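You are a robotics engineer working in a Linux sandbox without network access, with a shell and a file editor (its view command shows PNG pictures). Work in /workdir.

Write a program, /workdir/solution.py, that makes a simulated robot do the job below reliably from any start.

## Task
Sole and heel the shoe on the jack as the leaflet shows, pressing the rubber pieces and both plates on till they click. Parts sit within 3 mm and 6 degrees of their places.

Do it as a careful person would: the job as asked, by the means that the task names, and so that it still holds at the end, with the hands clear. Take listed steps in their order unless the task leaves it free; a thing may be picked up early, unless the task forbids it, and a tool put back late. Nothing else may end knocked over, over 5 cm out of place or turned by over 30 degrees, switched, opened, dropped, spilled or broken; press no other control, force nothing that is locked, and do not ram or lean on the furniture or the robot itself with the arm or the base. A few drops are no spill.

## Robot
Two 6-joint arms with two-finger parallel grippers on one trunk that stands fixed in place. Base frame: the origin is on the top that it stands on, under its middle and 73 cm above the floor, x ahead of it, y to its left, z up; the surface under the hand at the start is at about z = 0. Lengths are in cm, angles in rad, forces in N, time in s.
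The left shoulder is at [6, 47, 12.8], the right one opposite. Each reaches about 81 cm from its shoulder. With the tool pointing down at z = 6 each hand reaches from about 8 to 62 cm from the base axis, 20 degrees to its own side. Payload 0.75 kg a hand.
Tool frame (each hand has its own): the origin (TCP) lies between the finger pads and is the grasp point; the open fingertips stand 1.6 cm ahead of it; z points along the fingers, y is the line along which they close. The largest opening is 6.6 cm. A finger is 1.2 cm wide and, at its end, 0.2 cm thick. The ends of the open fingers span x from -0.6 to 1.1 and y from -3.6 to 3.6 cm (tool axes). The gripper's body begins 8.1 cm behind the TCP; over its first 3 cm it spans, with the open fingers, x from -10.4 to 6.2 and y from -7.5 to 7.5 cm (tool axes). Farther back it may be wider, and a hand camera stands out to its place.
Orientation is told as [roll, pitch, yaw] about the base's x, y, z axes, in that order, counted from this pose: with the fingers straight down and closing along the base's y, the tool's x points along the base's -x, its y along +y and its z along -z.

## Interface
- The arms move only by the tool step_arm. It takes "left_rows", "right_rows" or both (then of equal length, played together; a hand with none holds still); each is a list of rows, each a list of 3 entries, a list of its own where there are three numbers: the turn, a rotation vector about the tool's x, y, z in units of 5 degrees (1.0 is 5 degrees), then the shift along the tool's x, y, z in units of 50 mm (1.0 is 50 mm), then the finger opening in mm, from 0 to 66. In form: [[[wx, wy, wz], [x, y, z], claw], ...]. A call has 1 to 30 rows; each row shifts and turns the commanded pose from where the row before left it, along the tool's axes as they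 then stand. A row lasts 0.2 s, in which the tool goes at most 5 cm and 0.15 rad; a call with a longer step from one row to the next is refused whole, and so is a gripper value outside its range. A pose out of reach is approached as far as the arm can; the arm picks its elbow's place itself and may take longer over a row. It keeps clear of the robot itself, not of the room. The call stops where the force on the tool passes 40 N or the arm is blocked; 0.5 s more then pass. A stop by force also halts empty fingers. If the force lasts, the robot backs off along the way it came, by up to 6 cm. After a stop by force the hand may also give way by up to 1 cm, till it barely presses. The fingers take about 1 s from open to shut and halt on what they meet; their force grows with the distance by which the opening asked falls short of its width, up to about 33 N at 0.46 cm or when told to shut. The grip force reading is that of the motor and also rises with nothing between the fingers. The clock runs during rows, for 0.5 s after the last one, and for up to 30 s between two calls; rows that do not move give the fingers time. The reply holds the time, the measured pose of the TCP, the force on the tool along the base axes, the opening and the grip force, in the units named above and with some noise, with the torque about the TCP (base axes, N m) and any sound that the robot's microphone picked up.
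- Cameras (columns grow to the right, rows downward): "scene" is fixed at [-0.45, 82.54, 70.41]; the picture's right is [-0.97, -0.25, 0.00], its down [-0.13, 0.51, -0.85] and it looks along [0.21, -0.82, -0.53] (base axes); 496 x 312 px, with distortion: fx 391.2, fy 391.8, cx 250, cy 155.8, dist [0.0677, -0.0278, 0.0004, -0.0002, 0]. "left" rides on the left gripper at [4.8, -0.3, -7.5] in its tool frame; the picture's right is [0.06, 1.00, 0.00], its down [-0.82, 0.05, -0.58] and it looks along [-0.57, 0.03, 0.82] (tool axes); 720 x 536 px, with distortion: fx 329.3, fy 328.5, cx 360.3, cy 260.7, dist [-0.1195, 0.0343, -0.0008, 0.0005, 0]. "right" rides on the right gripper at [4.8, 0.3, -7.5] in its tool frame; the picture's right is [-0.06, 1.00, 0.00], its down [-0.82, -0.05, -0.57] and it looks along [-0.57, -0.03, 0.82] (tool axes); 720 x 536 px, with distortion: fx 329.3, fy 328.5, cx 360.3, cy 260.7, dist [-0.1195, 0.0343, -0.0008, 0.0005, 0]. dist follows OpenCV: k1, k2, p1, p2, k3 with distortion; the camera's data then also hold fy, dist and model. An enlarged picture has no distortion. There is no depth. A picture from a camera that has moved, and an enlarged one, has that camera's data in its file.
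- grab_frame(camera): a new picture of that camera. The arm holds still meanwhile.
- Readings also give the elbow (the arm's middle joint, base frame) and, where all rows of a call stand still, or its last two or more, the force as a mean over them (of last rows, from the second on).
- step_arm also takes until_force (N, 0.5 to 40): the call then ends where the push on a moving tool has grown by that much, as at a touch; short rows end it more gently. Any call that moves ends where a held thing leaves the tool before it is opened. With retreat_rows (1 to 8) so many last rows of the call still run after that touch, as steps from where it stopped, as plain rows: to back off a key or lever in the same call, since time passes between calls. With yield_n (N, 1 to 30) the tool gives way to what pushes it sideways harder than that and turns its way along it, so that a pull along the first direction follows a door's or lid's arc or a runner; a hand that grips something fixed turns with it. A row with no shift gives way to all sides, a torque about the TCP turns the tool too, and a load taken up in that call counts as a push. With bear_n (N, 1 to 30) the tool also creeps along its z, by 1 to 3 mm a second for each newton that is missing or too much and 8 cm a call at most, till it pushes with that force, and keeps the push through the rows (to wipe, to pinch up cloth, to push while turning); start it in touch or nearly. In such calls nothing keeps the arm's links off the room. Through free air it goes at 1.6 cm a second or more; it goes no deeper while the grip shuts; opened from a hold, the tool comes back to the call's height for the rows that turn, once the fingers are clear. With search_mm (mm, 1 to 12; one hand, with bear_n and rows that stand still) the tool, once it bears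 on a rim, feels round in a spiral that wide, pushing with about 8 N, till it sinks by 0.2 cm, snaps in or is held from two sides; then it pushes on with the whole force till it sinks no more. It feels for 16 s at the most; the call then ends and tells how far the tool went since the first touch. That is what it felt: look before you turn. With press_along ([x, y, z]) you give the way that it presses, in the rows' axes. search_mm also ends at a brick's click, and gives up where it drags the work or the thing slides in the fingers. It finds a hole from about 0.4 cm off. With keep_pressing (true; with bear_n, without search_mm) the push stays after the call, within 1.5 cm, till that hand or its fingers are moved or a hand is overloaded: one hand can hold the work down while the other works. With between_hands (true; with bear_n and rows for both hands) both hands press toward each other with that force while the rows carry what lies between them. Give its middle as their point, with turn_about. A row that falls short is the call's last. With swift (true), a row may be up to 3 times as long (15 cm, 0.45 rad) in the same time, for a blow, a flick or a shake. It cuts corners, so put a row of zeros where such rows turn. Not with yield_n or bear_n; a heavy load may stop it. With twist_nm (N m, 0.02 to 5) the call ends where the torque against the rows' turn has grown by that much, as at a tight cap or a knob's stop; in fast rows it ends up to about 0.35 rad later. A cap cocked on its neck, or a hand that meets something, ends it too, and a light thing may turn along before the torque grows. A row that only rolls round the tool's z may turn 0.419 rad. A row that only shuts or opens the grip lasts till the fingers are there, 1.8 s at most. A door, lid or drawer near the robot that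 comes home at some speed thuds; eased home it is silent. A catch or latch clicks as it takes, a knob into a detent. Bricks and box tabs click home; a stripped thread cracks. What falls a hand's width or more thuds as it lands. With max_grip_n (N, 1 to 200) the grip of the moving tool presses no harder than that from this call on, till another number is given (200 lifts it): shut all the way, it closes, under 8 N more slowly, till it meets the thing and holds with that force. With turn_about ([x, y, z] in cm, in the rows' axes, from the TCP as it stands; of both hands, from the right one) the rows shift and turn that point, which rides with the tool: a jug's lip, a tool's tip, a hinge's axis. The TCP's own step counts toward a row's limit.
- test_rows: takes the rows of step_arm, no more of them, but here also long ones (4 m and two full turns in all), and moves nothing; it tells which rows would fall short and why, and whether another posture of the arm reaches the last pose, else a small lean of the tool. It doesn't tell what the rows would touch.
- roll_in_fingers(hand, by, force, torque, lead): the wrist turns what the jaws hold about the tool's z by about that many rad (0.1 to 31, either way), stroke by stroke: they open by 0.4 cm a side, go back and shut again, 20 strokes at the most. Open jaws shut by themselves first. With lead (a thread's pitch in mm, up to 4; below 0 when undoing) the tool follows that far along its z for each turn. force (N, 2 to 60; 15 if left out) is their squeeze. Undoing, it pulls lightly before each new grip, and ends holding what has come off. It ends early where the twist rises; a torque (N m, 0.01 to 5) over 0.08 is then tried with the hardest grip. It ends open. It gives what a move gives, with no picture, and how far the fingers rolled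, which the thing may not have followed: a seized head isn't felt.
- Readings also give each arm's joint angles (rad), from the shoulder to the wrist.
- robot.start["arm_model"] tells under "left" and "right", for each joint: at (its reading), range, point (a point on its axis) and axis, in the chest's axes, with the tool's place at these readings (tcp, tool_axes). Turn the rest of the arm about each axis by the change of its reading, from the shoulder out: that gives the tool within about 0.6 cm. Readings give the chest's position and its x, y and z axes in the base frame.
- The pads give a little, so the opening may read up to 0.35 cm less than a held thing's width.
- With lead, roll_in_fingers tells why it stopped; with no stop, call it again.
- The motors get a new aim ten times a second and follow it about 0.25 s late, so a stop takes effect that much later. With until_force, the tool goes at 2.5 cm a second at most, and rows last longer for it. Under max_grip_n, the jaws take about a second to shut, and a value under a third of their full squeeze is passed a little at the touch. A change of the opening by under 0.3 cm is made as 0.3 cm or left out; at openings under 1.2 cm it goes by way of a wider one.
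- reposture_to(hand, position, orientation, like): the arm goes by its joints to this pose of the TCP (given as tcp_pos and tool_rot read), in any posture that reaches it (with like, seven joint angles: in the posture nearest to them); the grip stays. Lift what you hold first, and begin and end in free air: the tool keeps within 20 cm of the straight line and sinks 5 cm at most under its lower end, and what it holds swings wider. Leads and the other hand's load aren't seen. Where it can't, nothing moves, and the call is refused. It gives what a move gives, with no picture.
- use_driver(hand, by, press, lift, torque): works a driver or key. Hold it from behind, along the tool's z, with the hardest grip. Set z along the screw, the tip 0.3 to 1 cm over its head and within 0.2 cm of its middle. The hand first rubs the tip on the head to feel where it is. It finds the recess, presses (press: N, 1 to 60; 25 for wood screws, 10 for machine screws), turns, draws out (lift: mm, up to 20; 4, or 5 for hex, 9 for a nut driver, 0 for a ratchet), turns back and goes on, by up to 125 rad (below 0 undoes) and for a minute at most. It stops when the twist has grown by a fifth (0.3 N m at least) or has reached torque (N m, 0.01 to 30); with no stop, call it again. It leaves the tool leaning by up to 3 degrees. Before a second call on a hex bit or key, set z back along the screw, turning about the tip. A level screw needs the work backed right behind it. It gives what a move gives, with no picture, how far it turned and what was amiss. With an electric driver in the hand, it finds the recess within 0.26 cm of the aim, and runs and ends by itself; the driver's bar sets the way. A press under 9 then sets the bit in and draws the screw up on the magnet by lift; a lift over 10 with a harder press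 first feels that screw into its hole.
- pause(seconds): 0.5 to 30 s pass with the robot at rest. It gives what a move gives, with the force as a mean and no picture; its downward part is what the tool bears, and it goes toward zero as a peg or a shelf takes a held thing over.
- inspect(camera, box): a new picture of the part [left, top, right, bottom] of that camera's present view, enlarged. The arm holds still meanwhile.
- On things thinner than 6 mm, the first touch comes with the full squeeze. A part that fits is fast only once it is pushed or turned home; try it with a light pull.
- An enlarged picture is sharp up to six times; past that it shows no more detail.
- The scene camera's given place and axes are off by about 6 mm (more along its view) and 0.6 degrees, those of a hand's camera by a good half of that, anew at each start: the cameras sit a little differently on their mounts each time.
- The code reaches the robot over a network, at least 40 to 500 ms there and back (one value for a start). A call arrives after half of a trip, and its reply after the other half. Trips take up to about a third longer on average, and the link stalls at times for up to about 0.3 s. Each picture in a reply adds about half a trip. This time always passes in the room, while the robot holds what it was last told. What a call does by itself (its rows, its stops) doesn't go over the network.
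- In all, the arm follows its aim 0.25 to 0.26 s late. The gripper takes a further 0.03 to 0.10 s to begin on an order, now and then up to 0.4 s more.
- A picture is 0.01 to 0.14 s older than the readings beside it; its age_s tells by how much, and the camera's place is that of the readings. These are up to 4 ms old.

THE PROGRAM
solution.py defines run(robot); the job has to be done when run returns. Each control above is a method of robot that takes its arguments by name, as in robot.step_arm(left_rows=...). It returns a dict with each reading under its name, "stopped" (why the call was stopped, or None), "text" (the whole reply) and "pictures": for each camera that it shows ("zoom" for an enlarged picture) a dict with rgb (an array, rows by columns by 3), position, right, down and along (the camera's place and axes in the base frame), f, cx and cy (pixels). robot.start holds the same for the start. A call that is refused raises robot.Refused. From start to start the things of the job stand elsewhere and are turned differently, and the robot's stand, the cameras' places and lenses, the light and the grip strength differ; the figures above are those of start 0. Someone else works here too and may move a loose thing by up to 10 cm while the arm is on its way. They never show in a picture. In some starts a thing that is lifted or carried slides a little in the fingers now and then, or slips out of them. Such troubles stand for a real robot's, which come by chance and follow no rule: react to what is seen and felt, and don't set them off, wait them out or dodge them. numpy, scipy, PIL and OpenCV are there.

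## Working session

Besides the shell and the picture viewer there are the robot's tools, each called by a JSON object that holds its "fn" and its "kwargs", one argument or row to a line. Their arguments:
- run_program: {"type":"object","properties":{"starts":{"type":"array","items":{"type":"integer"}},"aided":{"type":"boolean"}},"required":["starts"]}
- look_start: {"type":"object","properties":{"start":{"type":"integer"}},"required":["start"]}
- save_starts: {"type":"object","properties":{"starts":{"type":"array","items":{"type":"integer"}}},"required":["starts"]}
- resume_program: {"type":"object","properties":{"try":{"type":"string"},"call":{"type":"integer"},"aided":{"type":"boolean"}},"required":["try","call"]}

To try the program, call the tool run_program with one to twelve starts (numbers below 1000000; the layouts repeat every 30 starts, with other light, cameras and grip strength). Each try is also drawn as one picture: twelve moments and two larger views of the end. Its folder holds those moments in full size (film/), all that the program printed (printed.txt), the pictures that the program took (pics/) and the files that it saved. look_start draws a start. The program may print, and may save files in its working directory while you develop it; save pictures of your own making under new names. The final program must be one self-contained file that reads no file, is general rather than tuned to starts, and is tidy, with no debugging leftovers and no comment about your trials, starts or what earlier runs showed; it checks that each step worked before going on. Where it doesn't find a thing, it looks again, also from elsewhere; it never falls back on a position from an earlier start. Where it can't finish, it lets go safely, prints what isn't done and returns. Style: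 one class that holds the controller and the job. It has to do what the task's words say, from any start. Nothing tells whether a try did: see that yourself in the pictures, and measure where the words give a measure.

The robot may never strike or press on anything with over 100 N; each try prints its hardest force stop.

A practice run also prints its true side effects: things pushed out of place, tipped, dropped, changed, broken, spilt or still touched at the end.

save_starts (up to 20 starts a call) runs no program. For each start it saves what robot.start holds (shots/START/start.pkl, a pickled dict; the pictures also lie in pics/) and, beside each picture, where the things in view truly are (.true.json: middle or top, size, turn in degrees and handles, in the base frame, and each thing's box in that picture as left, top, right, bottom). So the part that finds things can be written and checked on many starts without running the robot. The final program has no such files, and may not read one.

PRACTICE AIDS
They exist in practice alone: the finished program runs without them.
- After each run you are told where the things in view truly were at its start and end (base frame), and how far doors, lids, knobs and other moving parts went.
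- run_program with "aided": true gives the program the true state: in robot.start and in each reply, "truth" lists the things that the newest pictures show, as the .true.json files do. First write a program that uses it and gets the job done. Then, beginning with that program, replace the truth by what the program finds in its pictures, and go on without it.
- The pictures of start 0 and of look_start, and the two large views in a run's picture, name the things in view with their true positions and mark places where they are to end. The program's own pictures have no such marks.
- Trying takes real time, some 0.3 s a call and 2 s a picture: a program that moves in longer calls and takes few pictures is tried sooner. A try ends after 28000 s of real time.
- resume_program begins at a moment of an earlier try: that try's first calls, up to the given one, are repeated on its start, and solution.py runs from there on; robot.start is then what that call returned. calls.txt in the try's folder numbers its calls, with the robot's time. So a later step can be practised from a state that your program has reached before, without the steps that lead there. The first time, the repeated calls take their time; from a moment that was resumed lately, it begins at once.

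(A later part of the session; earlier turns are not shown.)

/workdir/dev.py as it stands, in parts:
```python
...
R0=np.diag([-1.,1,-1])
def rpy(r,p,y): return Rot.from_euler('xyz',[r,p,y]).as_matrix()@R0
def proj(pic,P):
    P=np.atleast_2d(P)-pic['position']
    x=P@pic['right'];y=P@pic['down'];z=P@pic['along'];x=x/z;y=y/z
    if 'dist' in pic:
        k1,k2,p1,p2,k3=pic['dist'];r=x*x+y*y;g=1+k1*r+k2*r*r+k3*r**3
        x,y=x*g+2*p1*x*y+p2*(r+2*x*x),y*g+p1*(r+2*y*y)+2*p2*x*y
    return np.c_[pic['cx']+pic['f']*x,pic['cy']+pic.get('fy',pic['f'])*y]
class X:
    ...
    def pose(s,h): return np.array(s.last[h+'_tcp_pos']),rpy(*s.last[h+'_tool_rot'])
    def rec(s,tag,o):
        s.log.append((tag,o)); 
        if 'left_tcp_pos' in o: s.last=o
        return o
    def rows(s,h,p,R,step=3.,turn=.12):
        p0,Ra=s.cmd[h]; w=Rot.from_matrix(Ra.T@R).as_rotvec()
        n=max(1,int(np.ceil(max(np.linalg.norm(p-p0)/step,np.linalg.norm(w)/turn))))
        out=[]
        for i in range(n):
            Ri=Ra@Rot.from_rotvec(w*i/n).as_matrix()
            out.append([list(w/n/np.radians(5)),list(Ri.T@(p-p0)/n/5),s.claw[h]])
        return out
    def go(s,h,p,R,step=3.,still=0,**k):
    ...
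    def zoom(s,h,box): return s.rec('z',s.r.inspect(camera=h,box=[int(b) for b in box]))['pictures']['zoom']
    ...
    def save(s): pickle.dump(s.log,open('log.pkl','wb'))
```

View /workdir/v/a.png

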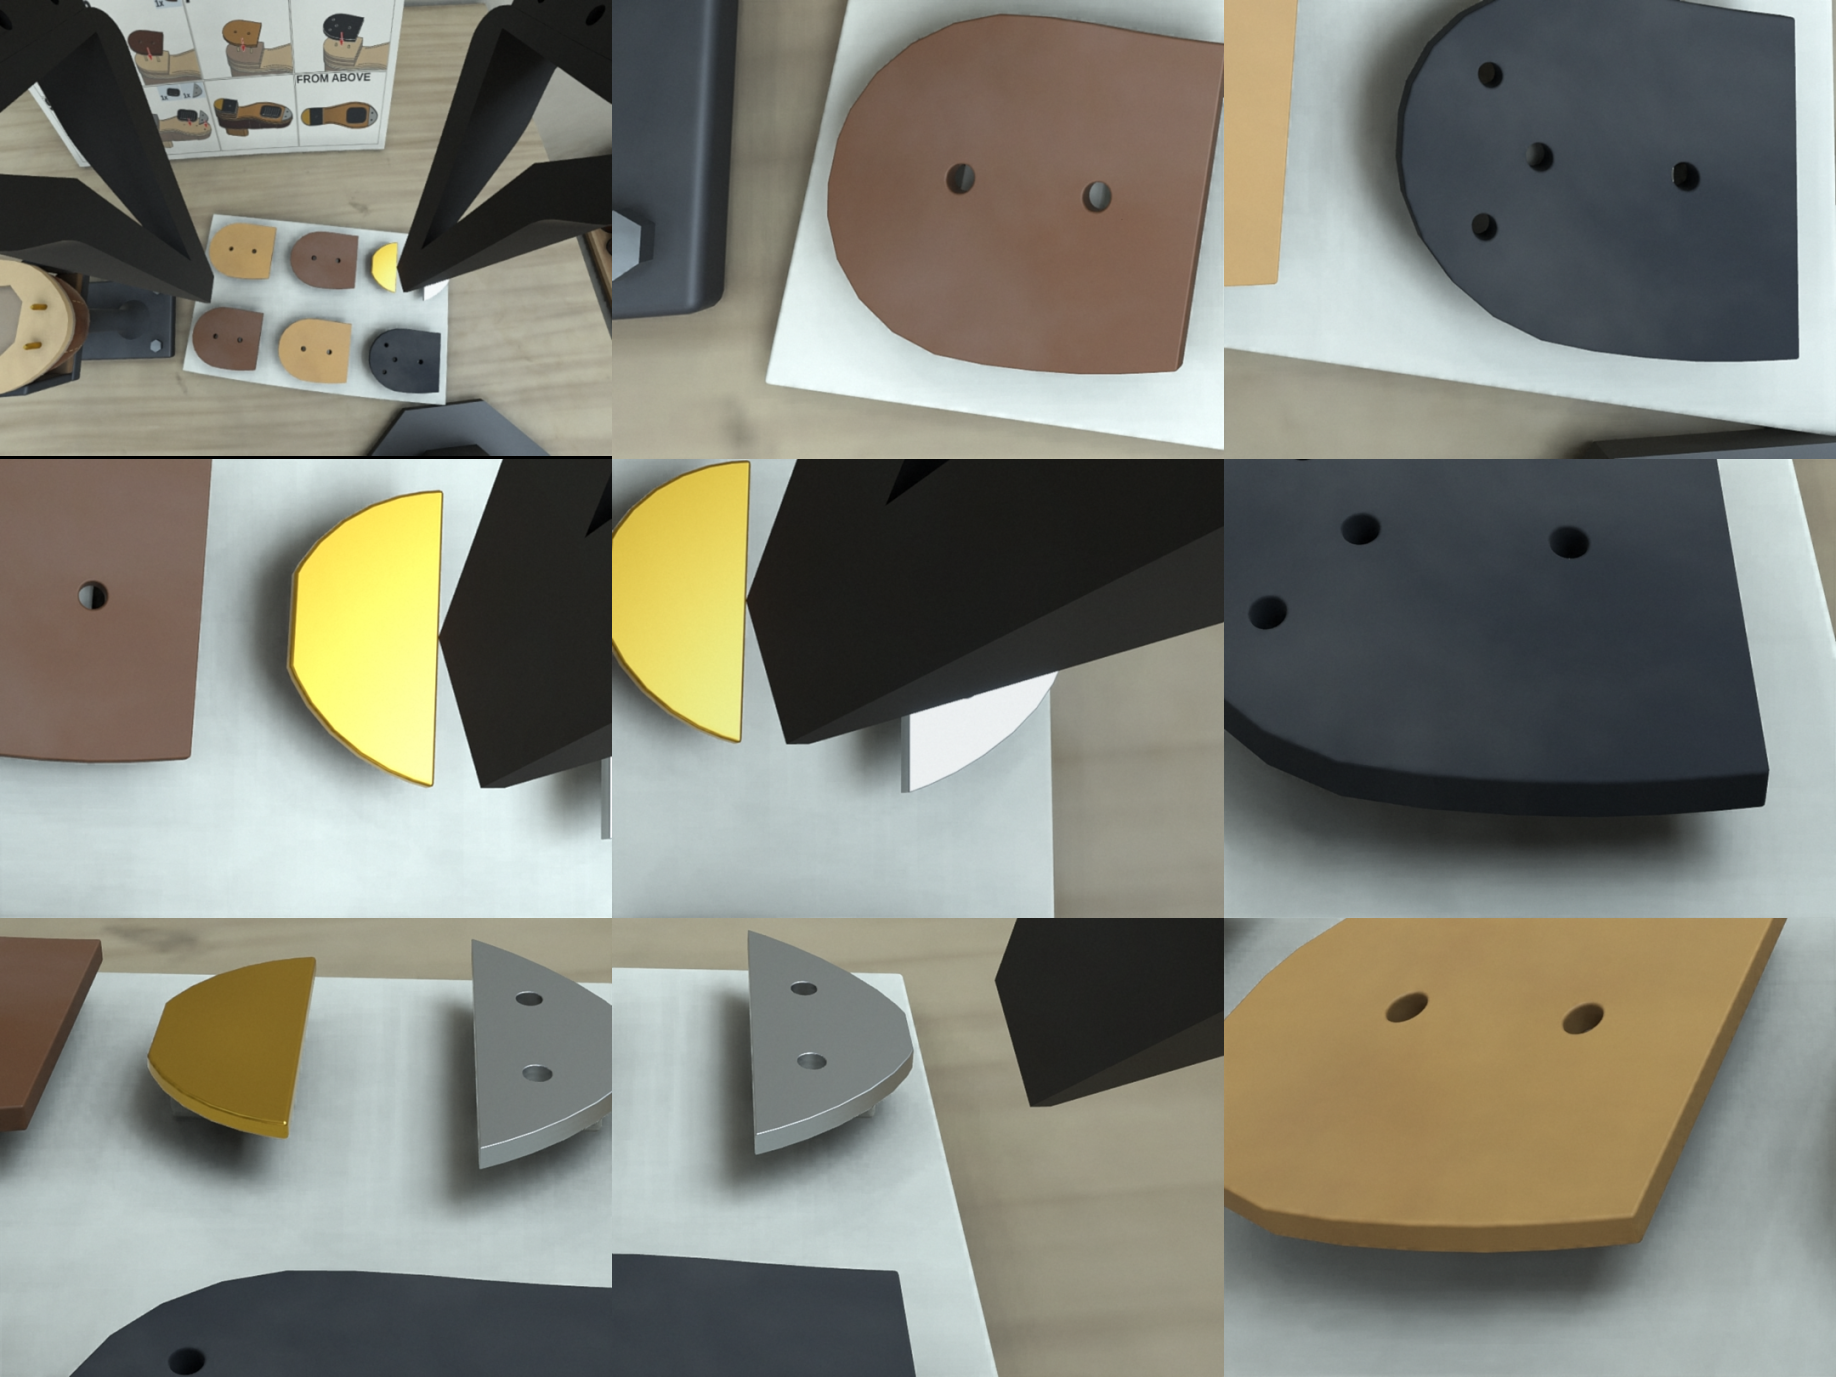

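View /workdir/v/c.png

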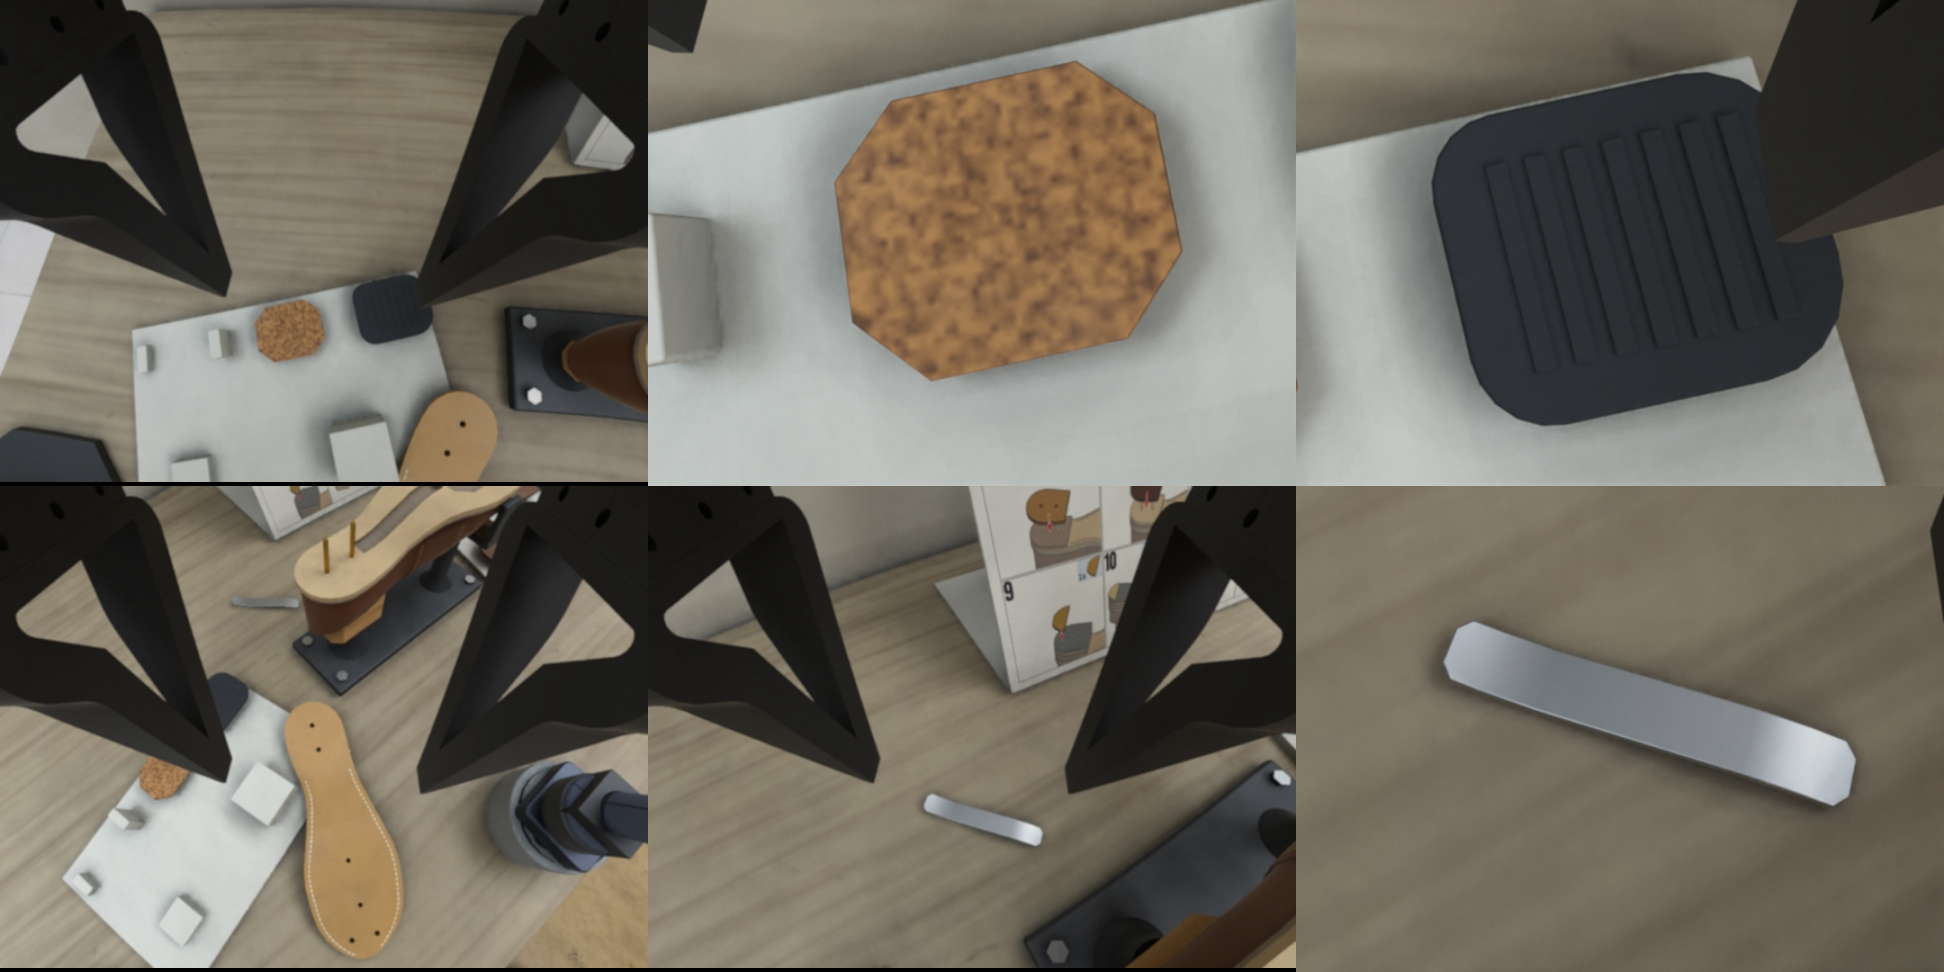

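```bash
cd /workdir; cat > fk.py <<'E'
import numpy as np,pickle
from scipy.spatial.transform import Rotation as Rot
for s in (0,1,2):
  d=pickle.load(open(f'shots/{s}/start.pkl','rb'))
  for h in ('left','right'):
    m=d['arm_model'][h]
    pts=np.array(m['point']);ax=np.array(m['axis']);at=np.array(m['at'])
    R=np.eye(3);t=np.zeros(3); print(h)
    for j in range(7):
        print(j,np.round(R@pts[j]+t,2),np.round(R@ax[j],3))
        if j==2: continue
        a=ax[j]/np.linalg.norm(ax[j]);Q=Rot.from_rotvec(a*(0-at[j])).as_matrix()
        t=t+R@(pts[j]-Q@pts[j]);R=R@Q
    print(np.round(R@m['tcp']+t,2),np.round(R@np.array(m['tool_axes']).T,3))
E
python3 fk.py | head -24
```

```text
left
0 [ 6.  47.  -4.8] [ 0.  0. -1.]
1 [ 6. 47.  0.] [-0.  1.  0.]
2 [ 6. 47.  0.] [0. 0. 0.]
3 [11.96 47.   30.  ] [-0.  1.  0.]
4 [11.97 47.   50.  ] [-0.  0. -1.]
5 [11.96 47.   60.  ] [0. 1. 0.]
6 [11.96 47.   70.47] [ 0. -0. -1.]
[11.95 47.   79.97] [[ 1.     0.001 -0.001]
 [-0.001  1.     0.   ]
 [ 0.001 -0.     1.   ]]
right
0 [  6.  -47.   -4.8] [0. 0. 1.]
1 [  6. -47.  -0.] [-0.  1.  0.]
2 [  6. -47.  -0.] [0. 0. 0.]
3 [ 11.95 -47.    30.01] [-0.  1.  0.]
4 [ 11.96 -47.    50.01] [-0. -0.  1.]
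5 [ 11.96 -47.    60.01] [-0.  1.  0.]
6 [ 11.97 -47.    70.48] [0. 0. 1.]
[ 11.96 -47.    79.98] [[ 1.    -0.001 -0.001]
 [ 0.001  1.     0.   ]
 [ 0.001 -0.     1.   ]]
left
0 [ 6.  47.  -4.8] [ 0.  0. -1.]
```

View /workdir/v/b.png

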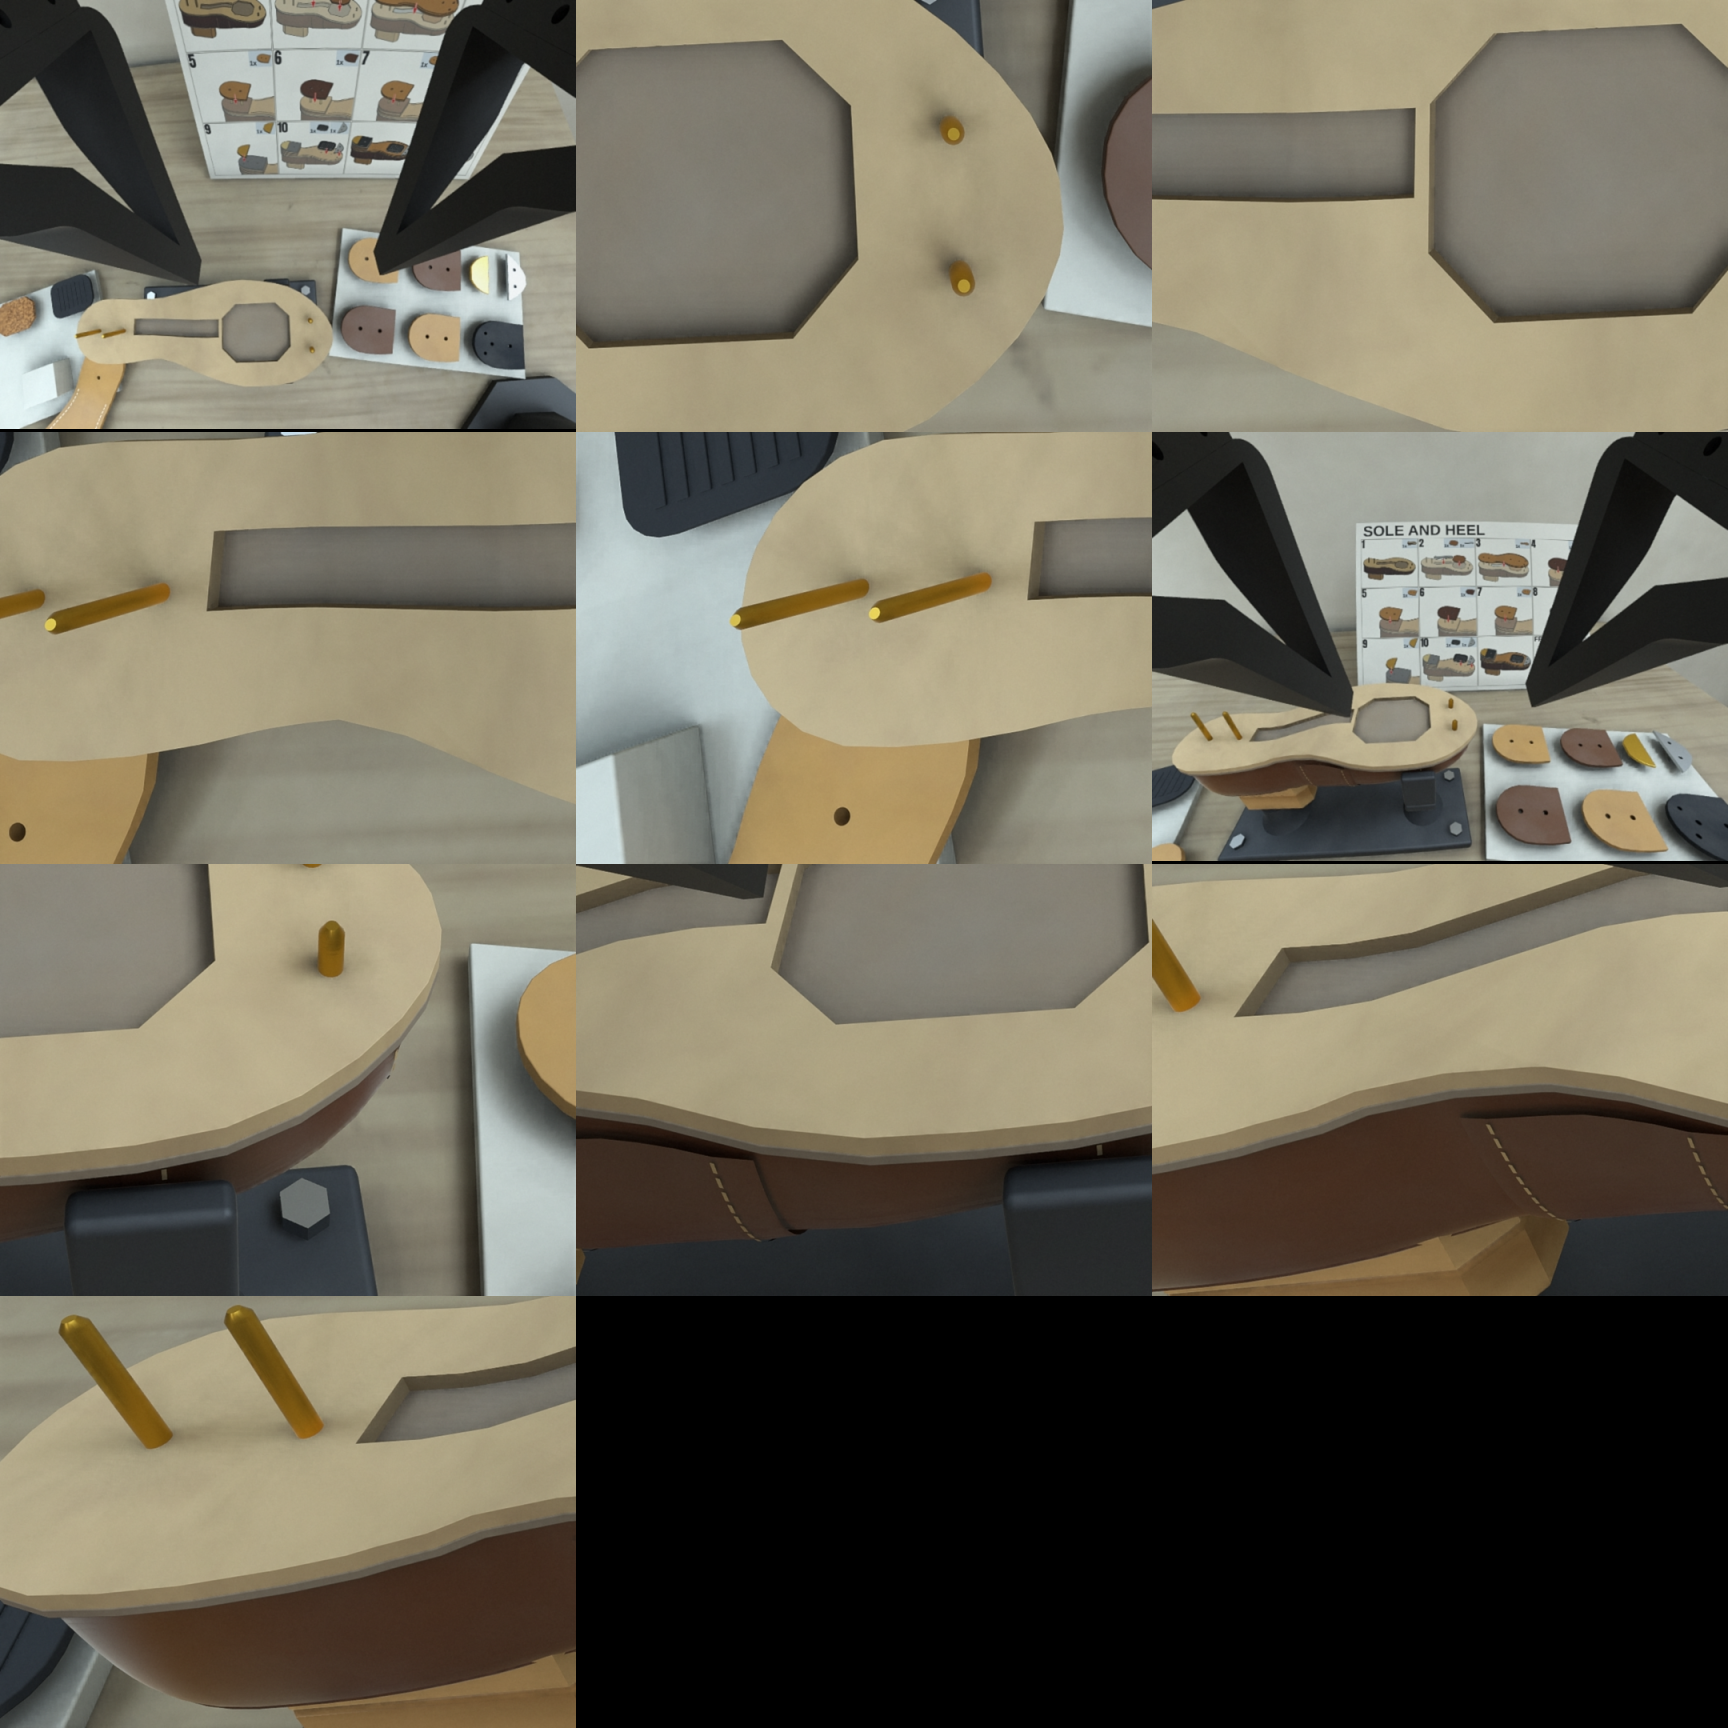

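```bash
cd /workdir; cat >> dev.py <<'E'
def rz(a): c,s=np.cos(a),np.sin(a); return np.array([[c,-s,0],[s,c,0],[0,0,1.]])
def ry(a): c,s=np.cos(a),np.sin(a); return np.array([[c,0,s],[0,1.,0],[-s,0,c]])
def rx(a): c,s=np.cos(a),np.sin(a); return np.array([[1.,0,0],[0,c,-s],[0,s,c]])
SG={'left':-1,'right':1}
LO=np.array([-3.054,-1.815,.035,-3.054,-1.833,-3.054]);HI=np.array([3.054,1.222,3.107,3.054,2.199,3.054])
OFF,L1,L2,L3=5.955,30.,30.,19.97
def fk(h,q):
    s=SG[h];R=rz(s*q[0])@ry(q[1]);p=np.array([6,-47.*s,12.8])+R@[OFF,0,L1]
    R=R@ry(q[2]);p=p+R@[0,0,L2];R=R@rz(s*q[3])@ry(q[4])@rz(s*q[5])
    return p+R@[0,0,L3],R
def ik(h,p,R):
    s=SG[h];w=np.array(p)-R[:,2]*L3-[6,-47.*s,12.8]
    a=np.arctan2(w[1],w[0]);r=np.hypot(w[0],w[1]);d=np.hypot(r,w[2]);U=np.hypot(OFF,L1);b=np.arctan2(OFF,L1)
    c=(d*d-U*U-L2*L2)/(2*U*L2)
    if abs(c)>1: return None
    e=np.arccos(c);q1=np.arctan2(r,w[2])-np.arctan2(L2*np.sin(e),U+L2*np.cos(e))-b;q2=e+b
    M=(rz(a)@ry(q1+q2)).T@R
    return np.array([s*a,q1,q2,s*np.arctan2(M[1,2],M[0,2]),np.arccos(np.clip(M[2,2],-1,1)),s*np.arctan2(M[2,1],-M[2,0])])
def ok(q,m=.03): return q is not None and (q>LO+m).all() and (q<HI-m).all()
def jq(o,h): return np.delete(np.array(o[h+'_joint angles']),2)
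E
python3 -c "
from dev import *
for tag,o in pickle.load(open('runs/006_start0/log.pkl','rb')):
    if tag=='go':
        for h in SG:
            q=jq(o,h);p,R=fk(h,q)
            print(h,q,p-o[h+'_tcp_pos'],ik(h,o[h+'_tcp_pos'],rpy(*o[h+'_tool_rot']))-q)
" | head -12
cat > solution.py <<'E'
import sys; sys.path.insert(0,'/workdir')
from dev import *
def run(robot):
    x=X(robot)
    try:
        h='left'
        x.go(h,[27,12,24],rpy(0,0,-1.2),still=2)
        q0=ik(h,*x.cmd[h]); print(q0)
        for j in range(6):
            for d in [0.03,0.032,0.036,0.03,0.02,0.01,0,-0.01,-0.03,-0.02,-0.01,0]:
                q=q0.copy(); q[j]+=d
                p,R=fk(h,q)
                o=x.rec('go',robot.step_arm(**{h+'_rows':x.rows(h,p,R)})); x.cmd[h]=(p,R)
                print(j,d,o['time'],(ik(h,*x.pose(h))-q0)*1000,o[h+'_wrist_force'])
        for t in (0.5,1,2,4,8):
            o=x.rec('p',robot.pause(seconds=t)); print(t,(ik(h,*x.pose(h))-q0)*1000,o[h+'_wrist_force'])
    finally: x.save()
E
```

```text
left [ 0.003 -0.337  1.587 -0.003  1.901 -0.005] [-0.038  0.005  0.002] [ 0.     0.    -0.    -0.    -0.002  0.002]
right [ 0.398 -0.145  1.747  0.122  1.824  0.41 ] [-0.005 -0.026  0.026] [ 0.001  0.001  0.    -0.    -0.001  0.001]
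left [ 0.003 -0.335  1.587 -0.003  1.901 -0.005] [ 0.002  0.015 -0.056] [ 0.002 -0.001 -0.001 -0.001 -0.     0.001]
right [ 1.428 -1.14   2.777 -0.606  1.424  1.494] [-0.016  0.02  -0.031] [ 0.001 -0.001 -0.    -0.001  0.002  0.001]
left [ 0.005 -0.335  1.587 -0.003  1.902 -0.003] [-0.009 -0.033 -0.066] [-0.    -0.001 -0.001 -0.001 -0.001 -0.001]
right [ 0.562 -0.072  1.422  0.086  1.904  0.586] [-0.013 -0.027  0.025] [ 0.001  0.002 -0.001 -0.001  0.     0.003]
left [ 0.005 -0.335  1.585 -0.003  1.902 -0.003] [ 0.013 -0.033 -0.009] [-0.    -0.001  0.001 -0.001 -0.001 -0.001]
right [0.766 0.454 0.709 0.276 2.189 0.904] [ 0.02  -0.021  0.003] [ 0.002  0.    -0.001 -0.002  0.     0.   ]
left [ 0.005 -0.335  1.585 -0.003  1.902 -0.003] [ 0.013 -0.023 -0.009] [ 0.     0.    -0.    -0.001  0.001 -0.   ]
right [ 1.435 -0.087  1.644 -0.473  1.539  1.438] [-0.03   0.007  0.04 ] [ 0.     0.     0.002 -0.002 -0.001  0.003]
left [ 0.005 -0.335  1.585 -0.003  1.902 -0.003] [ 0.013 -0.013 -0.009] [ 0.     0.    -0.    -0.001  0.001  0.   ]
right [ 0.314 -0.316  1.679  0.017  1.791  0.316] [ 0.007 -0.016 -0.011] [ 0.001 -0.001  0.    -0.    -0.     0.001]
```

{"fn": "run_program", "kwargs": {
  "starts": [0]
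}}

```text
start 0: the program ran to its end; ended at 87 s after 78 calls; force stops 0; side effects: none; picture: runs/007_start0/film.png
truly, at the start (base frame, cm): steel shank middle [40.0, 4.9, 0.3], turned -137.0 degrees; cork filler middle [28.2, 26.1, 2.0], turned -73.0 degrees; leather outsole middle [12.9, 15.5, 1.2], turned 155.0 degrees; brown heel lift middle [25.0, -25.0, 2.1], turned -101.0 degrees; tan heel lift middle [34.2, -26.8, 2.1], turned -101.0 degrees; brown heel lift middle [32.4, -35.8, 2.1], turned -101.0 degrees; tan heel lift middle [23.2, -34.0, 2.1], turned -101.0 degrees; rubber heel piece middle [21.4, -43.0, 2.1], turned -101.0 degrees; brass heel plate middle [31.1, -42.3, 1.8], turned -101.0 degrees; steel toe plate middle [30.1, -47.9, 2.0], turned -101.0 degrees; rubber grip pad middle [30.9, 17.3, 1.8], turned -73.0 degrees; lasted shoe middle [27.5, -6.0, 10.3], turned -90.0 degrees; heel parts board middle [27.7, -35.1, 0.9], turned -101.0 degrees; leaflet middle [57.0, -24.6, 13.3], turned -93.0 degrees; sole parts board middle [22.0, 25.8, 1.8], turned -73.0 degrees
truly, at the end (base frame, cm): steel shank middle [40.0, 4.9, 0.3], turned -137.0 degrees; cork filler middle [28.2, 26.1, 2.0], turned -73.0 degrees; leather outsole middle [12.9, 15.5, 1.2], turned 155.0 degrees; brown heel lift middle [25.0, -25.0, 2.1], turned -101.0 degrees; tan heel lift middle [34.2, -26.8, 2.1], turned -101.0 degrees; brown heel lift middle [32.4, -35.8, 2.1], turned -101.0 degrees; tan heel lift middle [23.2, -34.0, 2.1], turned -101.0 degrees; rubber heel piece middle [21.4, -43.0, 2.1], turned -101.0 degrees; brass heel plate middle [31.1, -42.3, 1.8], turned -101.0 degrees; steel toe plate middle [30.1, -47.9, 2.0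], turned -101.0 degrees; rubber grip pad middle [30.9, 17.3, 1.8], turned -73.0 degrees; lasted shoe middle [27.5, -6.0, 10.3], turned -90.0 degrees; sole parts board middle [22.0, 25.8, 1.8], turned -73.0 degrees; heel parts board middle [27.7, -35.1, 0.9], turned -101.0 degrees; leaflet middle [57.0, -24.6, 13.3], turned -93.0 degrees
7, 2.1]
3 -0.03 43.8 [  5.382   5.793   1.204 -35.63   -0.739   3.222] [-3.2, 3.7, -1.1]
3 -0.02 44.7 [  4.965   5.946   1.285 -33.653  -0.655   2.984] [1.6, -3.7, 4.0]
3 -0.01 45.6 [  4.288   6.21    0.72  -22.603   0.463   3.283] [2.1, -3.8, 4.3]
3 0 46.5 [  4.81    6.095   1.761 -12.38   -0.802   2.739] [-0.2, 0.0, 0.9]
4 0.03 47.4 [ 4.294  5.642  2.682 -8.473 23.721  2.444] [-0.3, 0.4, 0.5]
4 0.032 48.2 [  5.166   5.571   3.237 -11.263  27.843   2.986] [-1.4, 3.8, -2.8]
4 0.036 49.1 [ 4.953  6.198  2.144 -9.954 32.583  2.905] [-1.7, 3.2, -1.9]
4 0.03 50.0 [  5.135   7.09    0.646 -11.275  34.998   2.915] [-1.4, 3.6, -0.5]
4 0.02 50.9 [  4.993   7.525  -0.137 -11.104  28.275   2.821] [-0.1, 0.1, 2.1]
4 0.01 51.8 [  4.919   6.065   2.052 -11.92   20.311   2.707] [-1.4, 3.6, -0.7]
4 0 52.7 [  5.058   6.211   1.962 -11.231   4.147   3.042] [0.7, -0.4, 2.1]
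4 -0.01 53.5 [  4.703   6.851   0.706 -11.053  -2.299   3.763] [-1.1, 2.5, -0.1]
4 -0.03 54.4 [  5.473   6.291   1.865 -12.027 -21.313   3.683] [0.4, 0.2, 1.5]
4 -0.02 55.3 [  5.512   6.846   4.113 -12.025 -24.115   3.755] [1.5, -3.3, 2.1]
4 -0.01 56.2 [  5.279   6.494   4.867 -10.382 -16.135   3.536] [1.8, -1.1, 1.4]
4 0 57.1 [ 5.314  7.078  4.724 -9.564 -9.341  3.566] [1.0, -2.9, 0.2]
5 0.03 58.0 [  5.911   7.171   4.29  -10.333  -2.806  30.043] [0.1, 0.0, -0.5]
5 0.032 58.9 [ 5.75   6.766  4.495 -8.191 -3.303 32.066] [-1.1, 1.6, -1.2]
5 0.036 59.7 [ 5.75   6.766  4.495 -8.191 -3.303 32.066] [-1.3, 1.7, -1.0]
5 0.03 60.6 [ 5.742  6.778  4.479 -8.175 -3.282 34.06 ] [-1.7, 2.7, -1.9]
5 0.02 61.5 [  5.972   6.787   4.476 -10.201  -3.608  29.121] [0.7, 1.5, 0.0]
5 0.01 62.4 [  5.587   8.237   2.5   -10.534  -1.157  23.686] [-0.1, 1.1, -0.6]
5 0 63.3 [ 5.5    7.704  3.214 -8.544 -2.173  7.779] [3.0, -4.6, 4.1]
5 -0.01 64.2 [ 5.334  7.272  4.146 -9.579 -2.884  2.53 ] [-0.5, 0.8, -0.1]
5 -0.03 65.0 [  5.441   7.503   3.816  -6.869  -2.48  -26.133] [-1.9, 3.4, -2.3]
5 -0.02 66.0 [  5.618   7.529   3.453  -8.785  -2.479 -20.121] [-1.0, 3.0, -1.0]
5 -0.01 66.8 [  5.966   7.767   3.145 -10.879  -1.724 -12.96 ] [-0.5, 1.7, 0.0]
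5 0 67.7 [ 4.958  6.413  4.964 -6.308 -4.345 -1.56 ] [-2.1, 3.5, -2.8]
0.5 [ 4.741  6.634  4.327 -6.295 -3.917  0.221] [-2.5, 2.9, -0.8]
1 [ 4.532  6.847  3.701 -6.297 -3.505  0.009] [-2.4, 2.9, -1.7]
2 [ 4.322  7.032  3.448 -6.298 -3.438 -0.201] [-0.9, 2.4, -1.6]
4 [ 3.903  7.429  2.568 -6.302 -2.958 -0.623] [-0.2, 2.8, -0.8]
8 [ 3.645  9.201  0.481 -6.635 -0.667  0.078] [-0.4, 0.1, -1.0]
```

```bash
cd /workdir; cat $(ls -d runs/*/ | tail -1)printed.txt
```

```text
1 left t 3.6 at [26.93 12.62 23.75] err [-0.07  0.62 -0.25] [0.85 0.03 0.28] None [-5.8, 11.4, -6.4] 6.6 0.0
[ 1.03   0.169  1.314 -0.     1.658 -0.17 ]
0 0.03 4.5 [30.099 -6.16  18.193 -9.623  2.562  0.253] [-4.7, 9.0, -5.8]
0 0.032 5.4 [ 34.027  -6.451  17.226 -10.906  -0.438   2.087] [-6.1, 11.2, -6.5]
0 0.036 6.3 [ 37.491  -4.707  14.52  -10.881   0.551   4.542] [-4.2, 9.2, -4.1]
0 0.03 7.2 [ 37.727  -4.048  13.288 -10.879   1.126   4.773] [-5.1, 9.1, -4.6]
0 0.02 8.1 [27.953 -4.325 12.978 -8.742  1.047  4.188] [-5.2, 8.4, -3.9]
0 0.01 9.0 [20.685 -3.753 12.532 -9.586 -0.251  1.856] [-4.0, 6.8, -2.7]
0 0 9.8 [ 10.291  -3.149  11.067 -12.71    1.115   3.17 ] [-5.6, 8.1, -2.8]
0 -0.01 10.7 [-4.2   -3.011 12.184 -8.587 -0.469  3.06 ] [-6.5, 10.4, -5.5]
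0 -0.03 11.6 [-20.027  -2.289  10.87  -10.399  -1.193   3.08 ] [-2.5, 2.7, 0.7]
0 -0.02 12.5 [-17.402  -0.905   9.317 -10.38   -0.997   5.705] [-0.4, 3.4, 0.0]
0 -0.01 13.4 [-8.4   -0.533  9.802 -8.429 -1.561  1.882] [-3.2, 6.2, -3.0]
0 0 14.3 [ 1.989  0.303  6.666 -9.585  1.562  2.143] [-6.2, 12.0, -7.5]
1 0.03 15.4 [  3.199  27.821   5.198 -10.901   1.661   3.333] [-3.3, 6.4, -2.7]
1 0.032 16.3 [  3.65   28.219   5.312 -10.885   1.154   3.791] [-0.2, -0.5, 3.0]
1 0.036 17.1 [ 2.789 28.807  5.466 -8.768 -0.251  3.126] [0.2, -0.7, 4.8]
1 0.03 18.0 [ 3.314 31.013  5.111 -9.081 -0.125  3.635] [-3.0, 4.6, -1.5]
1 0.02 18.9 [  3.724  29.931   6.649 -11.211   0.079   3.86 ] [-0.7, 2.6, -1.2]
1 0.01 19.8 [  3.969  30.572   5.423 -11.203   0.667   4.098] [3.1, -5.1, 2.2]
1 0 20.7 [ 4.286 28.858  7.424 -9.871 -1.425  4.543] [4.6, -7.0, 0.5]
1 -0.01 21.6 [  4.877  17.862   7.119 -10.196  -0.311   5.042] [5.0, -8.8, 1.6]
1 -0.03 22.5 [  4.627  -2.137   7.308 -10.06    0.261   4.747] [4.0, -5.5, -0.5]
1 -0.02 23.4 [  4.627  -2.047   6.183 -10.061   1.297   4.736] [3.0, -3.9, 0.0]
1 -0.01 24.2 [ 3.919 -3.381  7.658 -9.734 -0.824  4.076] [-1.6, 4.3, -2.5]
1 0 25.1 [  4.69    1.93    4.79  -10.717   2.659   4.731] [-6.4, 11.5, -7.7]
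2 0.03 26.0 [  4.132   3.18   18.624 -10.217   2.859   4.263] [2.1, -4.2, 5.6]
2 0.032 26.9 [  3.892   3.308  23.216 -10.056   3.233   4.058] [3.0, -3.7, 5.0]
2 0.036 27.8 [  4.13    3.046  24.577 -10.108   2.117   2.304] [2.1, -1.0, 3.7]
2 0.03 28.7 [ 3.376  3.317 25.578 -8.485  3.142  1.699] [-1.2, -0.4, 2.1]
2 0.02 29.6 [  3.671   2.508  26.982 -10.12    0.245   1.862] [-1.2, 3.0, -0.7]
2 0.01 30.5 [  4.719   2.628  22.759 -11.572   1.067   2.757] [-6.0, 9.1, -6.0]
2 0 31.4 [  4.645   4.584   2.853 -11.237   4.877   2.621] [-7.4, 11.9, -7.1]
2 -0.01 32.3 [  4.646   5.507  -2.115 -10.74    5.965   2.65 ] [-5.3, 9.4, -6.9]
2 -0.03 33.1 [  4.697   3.604 -16.921  -8.41    2.786   2.944] [-6.1, 8.7, -4.9]
2 -0.02 34.0 [  4.609   5.039 -20.192  -9.891   1.331   2.742] [2.9, -4.5, 4.8]
2 -0.01 34.9 [  4.695   4.39  -17.962  -9.89   -0.249   2.843] [1.8, -3.3, 4.2]
2 0 35.8 [  5.656   6.063  -6.248 -11.222   0.346   3.668] [1.3, -2.1, 3.5]
3 0.03 36.7 [ 5.157  2.583  1.585 17.156 -3.336  4.565] [1.8, -2.4, 4.4]
3 0.032 37.6 [ 4.988  3.646  0.822 18.802 -1.313  3.566] [1.4, -3.5, 2.5]
3 0.036 38.5 [ 5.198  3.402  1.826 18.802 -2.076  3.762] [-1.0, 0.8, 1.6]
3 0.03 39.4 [ 5.198  3.372  2.2   18.801 -2.421  3.756] [1.2, -2.7, 3.7]
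3 0.02 40.2 [ 4.598  5.348  0.119 14.512 -1.01   3.826] [-0.4, -0.1, 1.3]
3 0.01 41.1 [ 4.351  4.645  1.685  1.149 -1.067  3.452] [1.0, -2.0, 2.6]
3 0 42.0 [ 4.024  6.729 -0.828 -4.135  0.504  2.666] [0.0, 1.0, 0.7]
3 -0.01 42.9 [  4.298   5.525   1.596 -18.311  -1.037   3.706] [1.6, -0.7, 2.1]
3 -0.03 43.8 [  5.382   5.793   1.204 -35.63   -0.739   3.222] [-3.2, 3.7, -1.1]
3 -0.02 44.7 [  4.965   5.946   1.285 -33.653  -0.655   2.984] [1.6, -3.7, 4.0]
3 -0.01 45.6 [  4.288   6.21    0.72  -22.603   0.463   3.283] [2.1, -3.8, 4.3]
3 0 46.5 [  4.81    6.095   1.761 -12.38   -0.802   2.739] [-0.2, 0.0, 0.9]
4 0.03 47.4 [ 4.294  5.642  2.682 -8.473 23.721  2.444] [-0.3, 0.4, 0.5]
4 0.032 48.2 [  5.166   5.571   3.237 -11.263  27.843   2.986] [-1.4, 3.8, -2.8]
4 0.036 49.1 [ 4.953  6.198  2.144 -9.954 32.583  2.905] [-1.7, 3.2, -1.9]
4 0.03 50.0 [  5.135   7.09    0.646 -11.275  34.998   2.915] [-1.4, 3.6, -0.5]
4 0.02 50.9 [  4.993   7.525  -0.137 -11.104  28.275   2.821] [-0.1, 0.1, 2.1]
4 0.01 51.8 [  4.919   6.065   2.052 -11.92   20.311   2.707] [-1.4, 3.6, -0.7]
4 0 52.7 [  5.058   6.211   1.962 -11.231   4.147   3.042] [0.7, -0.4, 2.1]
4 -0.01 53.5 [  4.703   6.851   0.706 -11.053  -2.299   3.763] [-1.1, 2.5, -0.1]
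4 -0.03 54.4 [  5.473   6.291   1.865 -12.027 -21.313   3.683] [0.4, 0.2, 1.5]
4 -0.02 55.3 [  5.512   6.846   4.113 -12.025 -24.115   3.755] [1.5, -3.3, 2.1]
4 -0.01 56.2 [  5.279   6.494   4.867 -10.382 -16.135   3.536] [1.8, -1.1, 1.4]
4 0 57.1 [ 5.314  7.078  4.724 -9.564 -9.341  3.566] [1.0, -2.9, 0.2]
5 0.03 58.0 [  5.911   7.171   4.29  -10.333  -2.806  30.043] [0.1, 0.0, -0.5]
5 0.032 58.9 [ 5.75   6.766  4.495 -8.191 -3.303 32.066] [-1.1, 1.6, -1.2]
5 0.036 59.7 [ 5.75   6.766  4.495 -8.191 -3.303 32.066] [-1.3, 1.7, -1.0]
5 0.03 60.6 [ 5.742  6.778  4.479 -8.175 -3.282 34.06 ] [-1.7, 2.7, -1.9]
5 0.02 61.5 [  5.972   6.787   4.476 -10.201  -3.608  29.121] [0.7, 1.5, 0.0]
5 0.01 62.4 [  5.587   8.237   2.5   -10.534  -1.157  23.686] [-0.1, 1.1, -0.6]
5 0 63.3 [ 5.5    7.704  3.214 -8.544 -2.173  7.779] [3.0, -4.6, 4.1]
5 -0.01 64.2 [ 5.334  7.272  4.146 -9.579 -2.884  2.53 ] [-0.5, 0.8, -0.1]
5 -0.03 65.0 [  5.441   7.503   3.816  -6.869  -2.48  -26.133] [-1.9, 3.4, -2.3]
5 -0.02 66.0 [  5.618   7.529   3.453  -8.785  -2.479 -20.121] [-1.0, 3.0, -1.0]
5 -0.01 66.8 [  5.966   7.767   3.145 -10.879  -1.724 -12.96 ] [-0.5, 1.7, 0.0]
5 0 67.7 [ 4.958  6.413  4.964 -6.308 -4.345 -1.56 ] [-2.1, 3.5, -2.8]
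0.5 [ 4.741  6.634  4.327 -6.295 -3.917  0.221] [-2.5, 2.9, -0.8]
1 [ 4.532  6.847  3.701 -6.297 -3.505  0.009] [-2.4, 2.9, -1.7]
2 [ 4.322  7.032  3.448 -6.298 -3.438 -0.201] [-0.9, 2.4, -1.6]
4 [ 3.903  7.429  2.568 -6.302 -2.958 -0.623] [-0.2, 2.8, -0.8]
8 [ 3.645  9.201  0.481 -6.635 -0.667  0.078] [-0.4, 0.1, -1.0]
```

```bash
cd /workdir; cat >> dev.py <<'E'
def cam_mount(h):
    sg=SG[h]
    return np.array([4.8,.3*sg,-7.5]),np.array([-.57,-.03*sg,.82]),np.array([-.82,-.05*sg,-.57])
def view_pose(h,target,dist,R,v=-0.4):
    cam,al,dn=cam_mount(h); d=al+v*dn; d/=np.linalg.norm(d)
    return np.array(target)-R@(cam+d*dist)
def eul(R): return Rot.from_matrix(R@R0).as_euler('xyz')
def repo(x,h,p,R):
    q=ik(h,p,R)
    if not ok(q): print('no ik',p,q); return False
    try: o=x.rec('repo',x.r.reposture_to(hand=h,position=list(map(float,p)),orientation=list(map(float,eul(R))),like=list(map(float,np.insert(q,2,0)))))
    except x.r.Refused as e: print('refused',e); return False
    x.cmd[h]=(np.array(p,float),R); print(len(x.log)-1,h,o['time'],o['stopped'],p,'dq',(ik(h,*x.pose(h))-q)*1000 if ik(h,*x.pose(h)) is not None else None)
    return True
def zoom_pts(x,h,pic,P,m=25):
    u=proj(pic,P); a=u.min(0)-m;b=u.max(0)+m;c=(a+b)/2;w=max(b[0]-a[0],(b[1]-a[1])*4/3,120);w=min(w,714)
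    c=np.clip(c,[w/2,w*3/8],[720-w/2,536-w*3/8])
    return x.zoom(h,[c[0]-w/2,c[1]-w*3/8,c[0]+w/2,c[1]+w*3/8])
def campic(x,h):
    p,R=x.pose(h); cam,al,dn=cam_mount(h); al=al/np.linalg.norm(al); dn=dn-al*(al@dn); dn/=np.linalg.norm(dn)
    pic=dict(x.r.start['pictures'][h]); pic.update(position=p+R@cam,along=R@al,down=R@dn,right=R@np.cross(dn,al)); return pic
def box(c,size,yaw):
    return np.array([np.array(c)+rz(np.radians(yaw))@(np.array([i,j,k])*size/2) for i in(-1,1) for j in (-1,1) for k in (-1,1)])
E
cat > solution.py <<'E'
import sys; sys.path.insert(0,'/workdir')
from dev import *
def run(robot):
    x=X(robot); t0=time.time()
    try:
        shoe=box([27.5,-6,14.5],[25,9,3.6],-90)
        for h,views in (('right',[(0,0,0,26),(0,-.4,0,26),(0,-.8,0,26),(0,-.3,.6,26),(0,0,1.2,24),(0,-.5,1.2,24),(0,-.2,2,26),(0,-.2,2.8,26),(0,.2,-.4,22),(-.4,0,0,24),(0,-1.1,0.2,24)]),
                        ('left',[(0,-.1,0,26),(0,-.6,-.3,26),(0,-.2,-.8,26),(0,-.2,-1.4,24),(0,-.7,-1.3,26),(0,-1.1,-.5,24),(0,-.3,-2.2,26)])):
            for r,p,y,d in views:
                R=rpy(r,p,y)
                if repo(x,h,view_pose(h,[27.5,-6,14.5],d,R,-.45),R):
                    x.rec('p',robot.pause(seconds=.5))
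                    zoom_pts(x,h,campic(x,h),shoe); x.log[-1]=(('shoe',h),x.log[-1][1])
            repo(x,h,np.array([30,-40*SG[h],28.]),rpy(0,0,0))
        print(time.time()-t0)
    finally: x.save()
E
```

```text
(no output)
```

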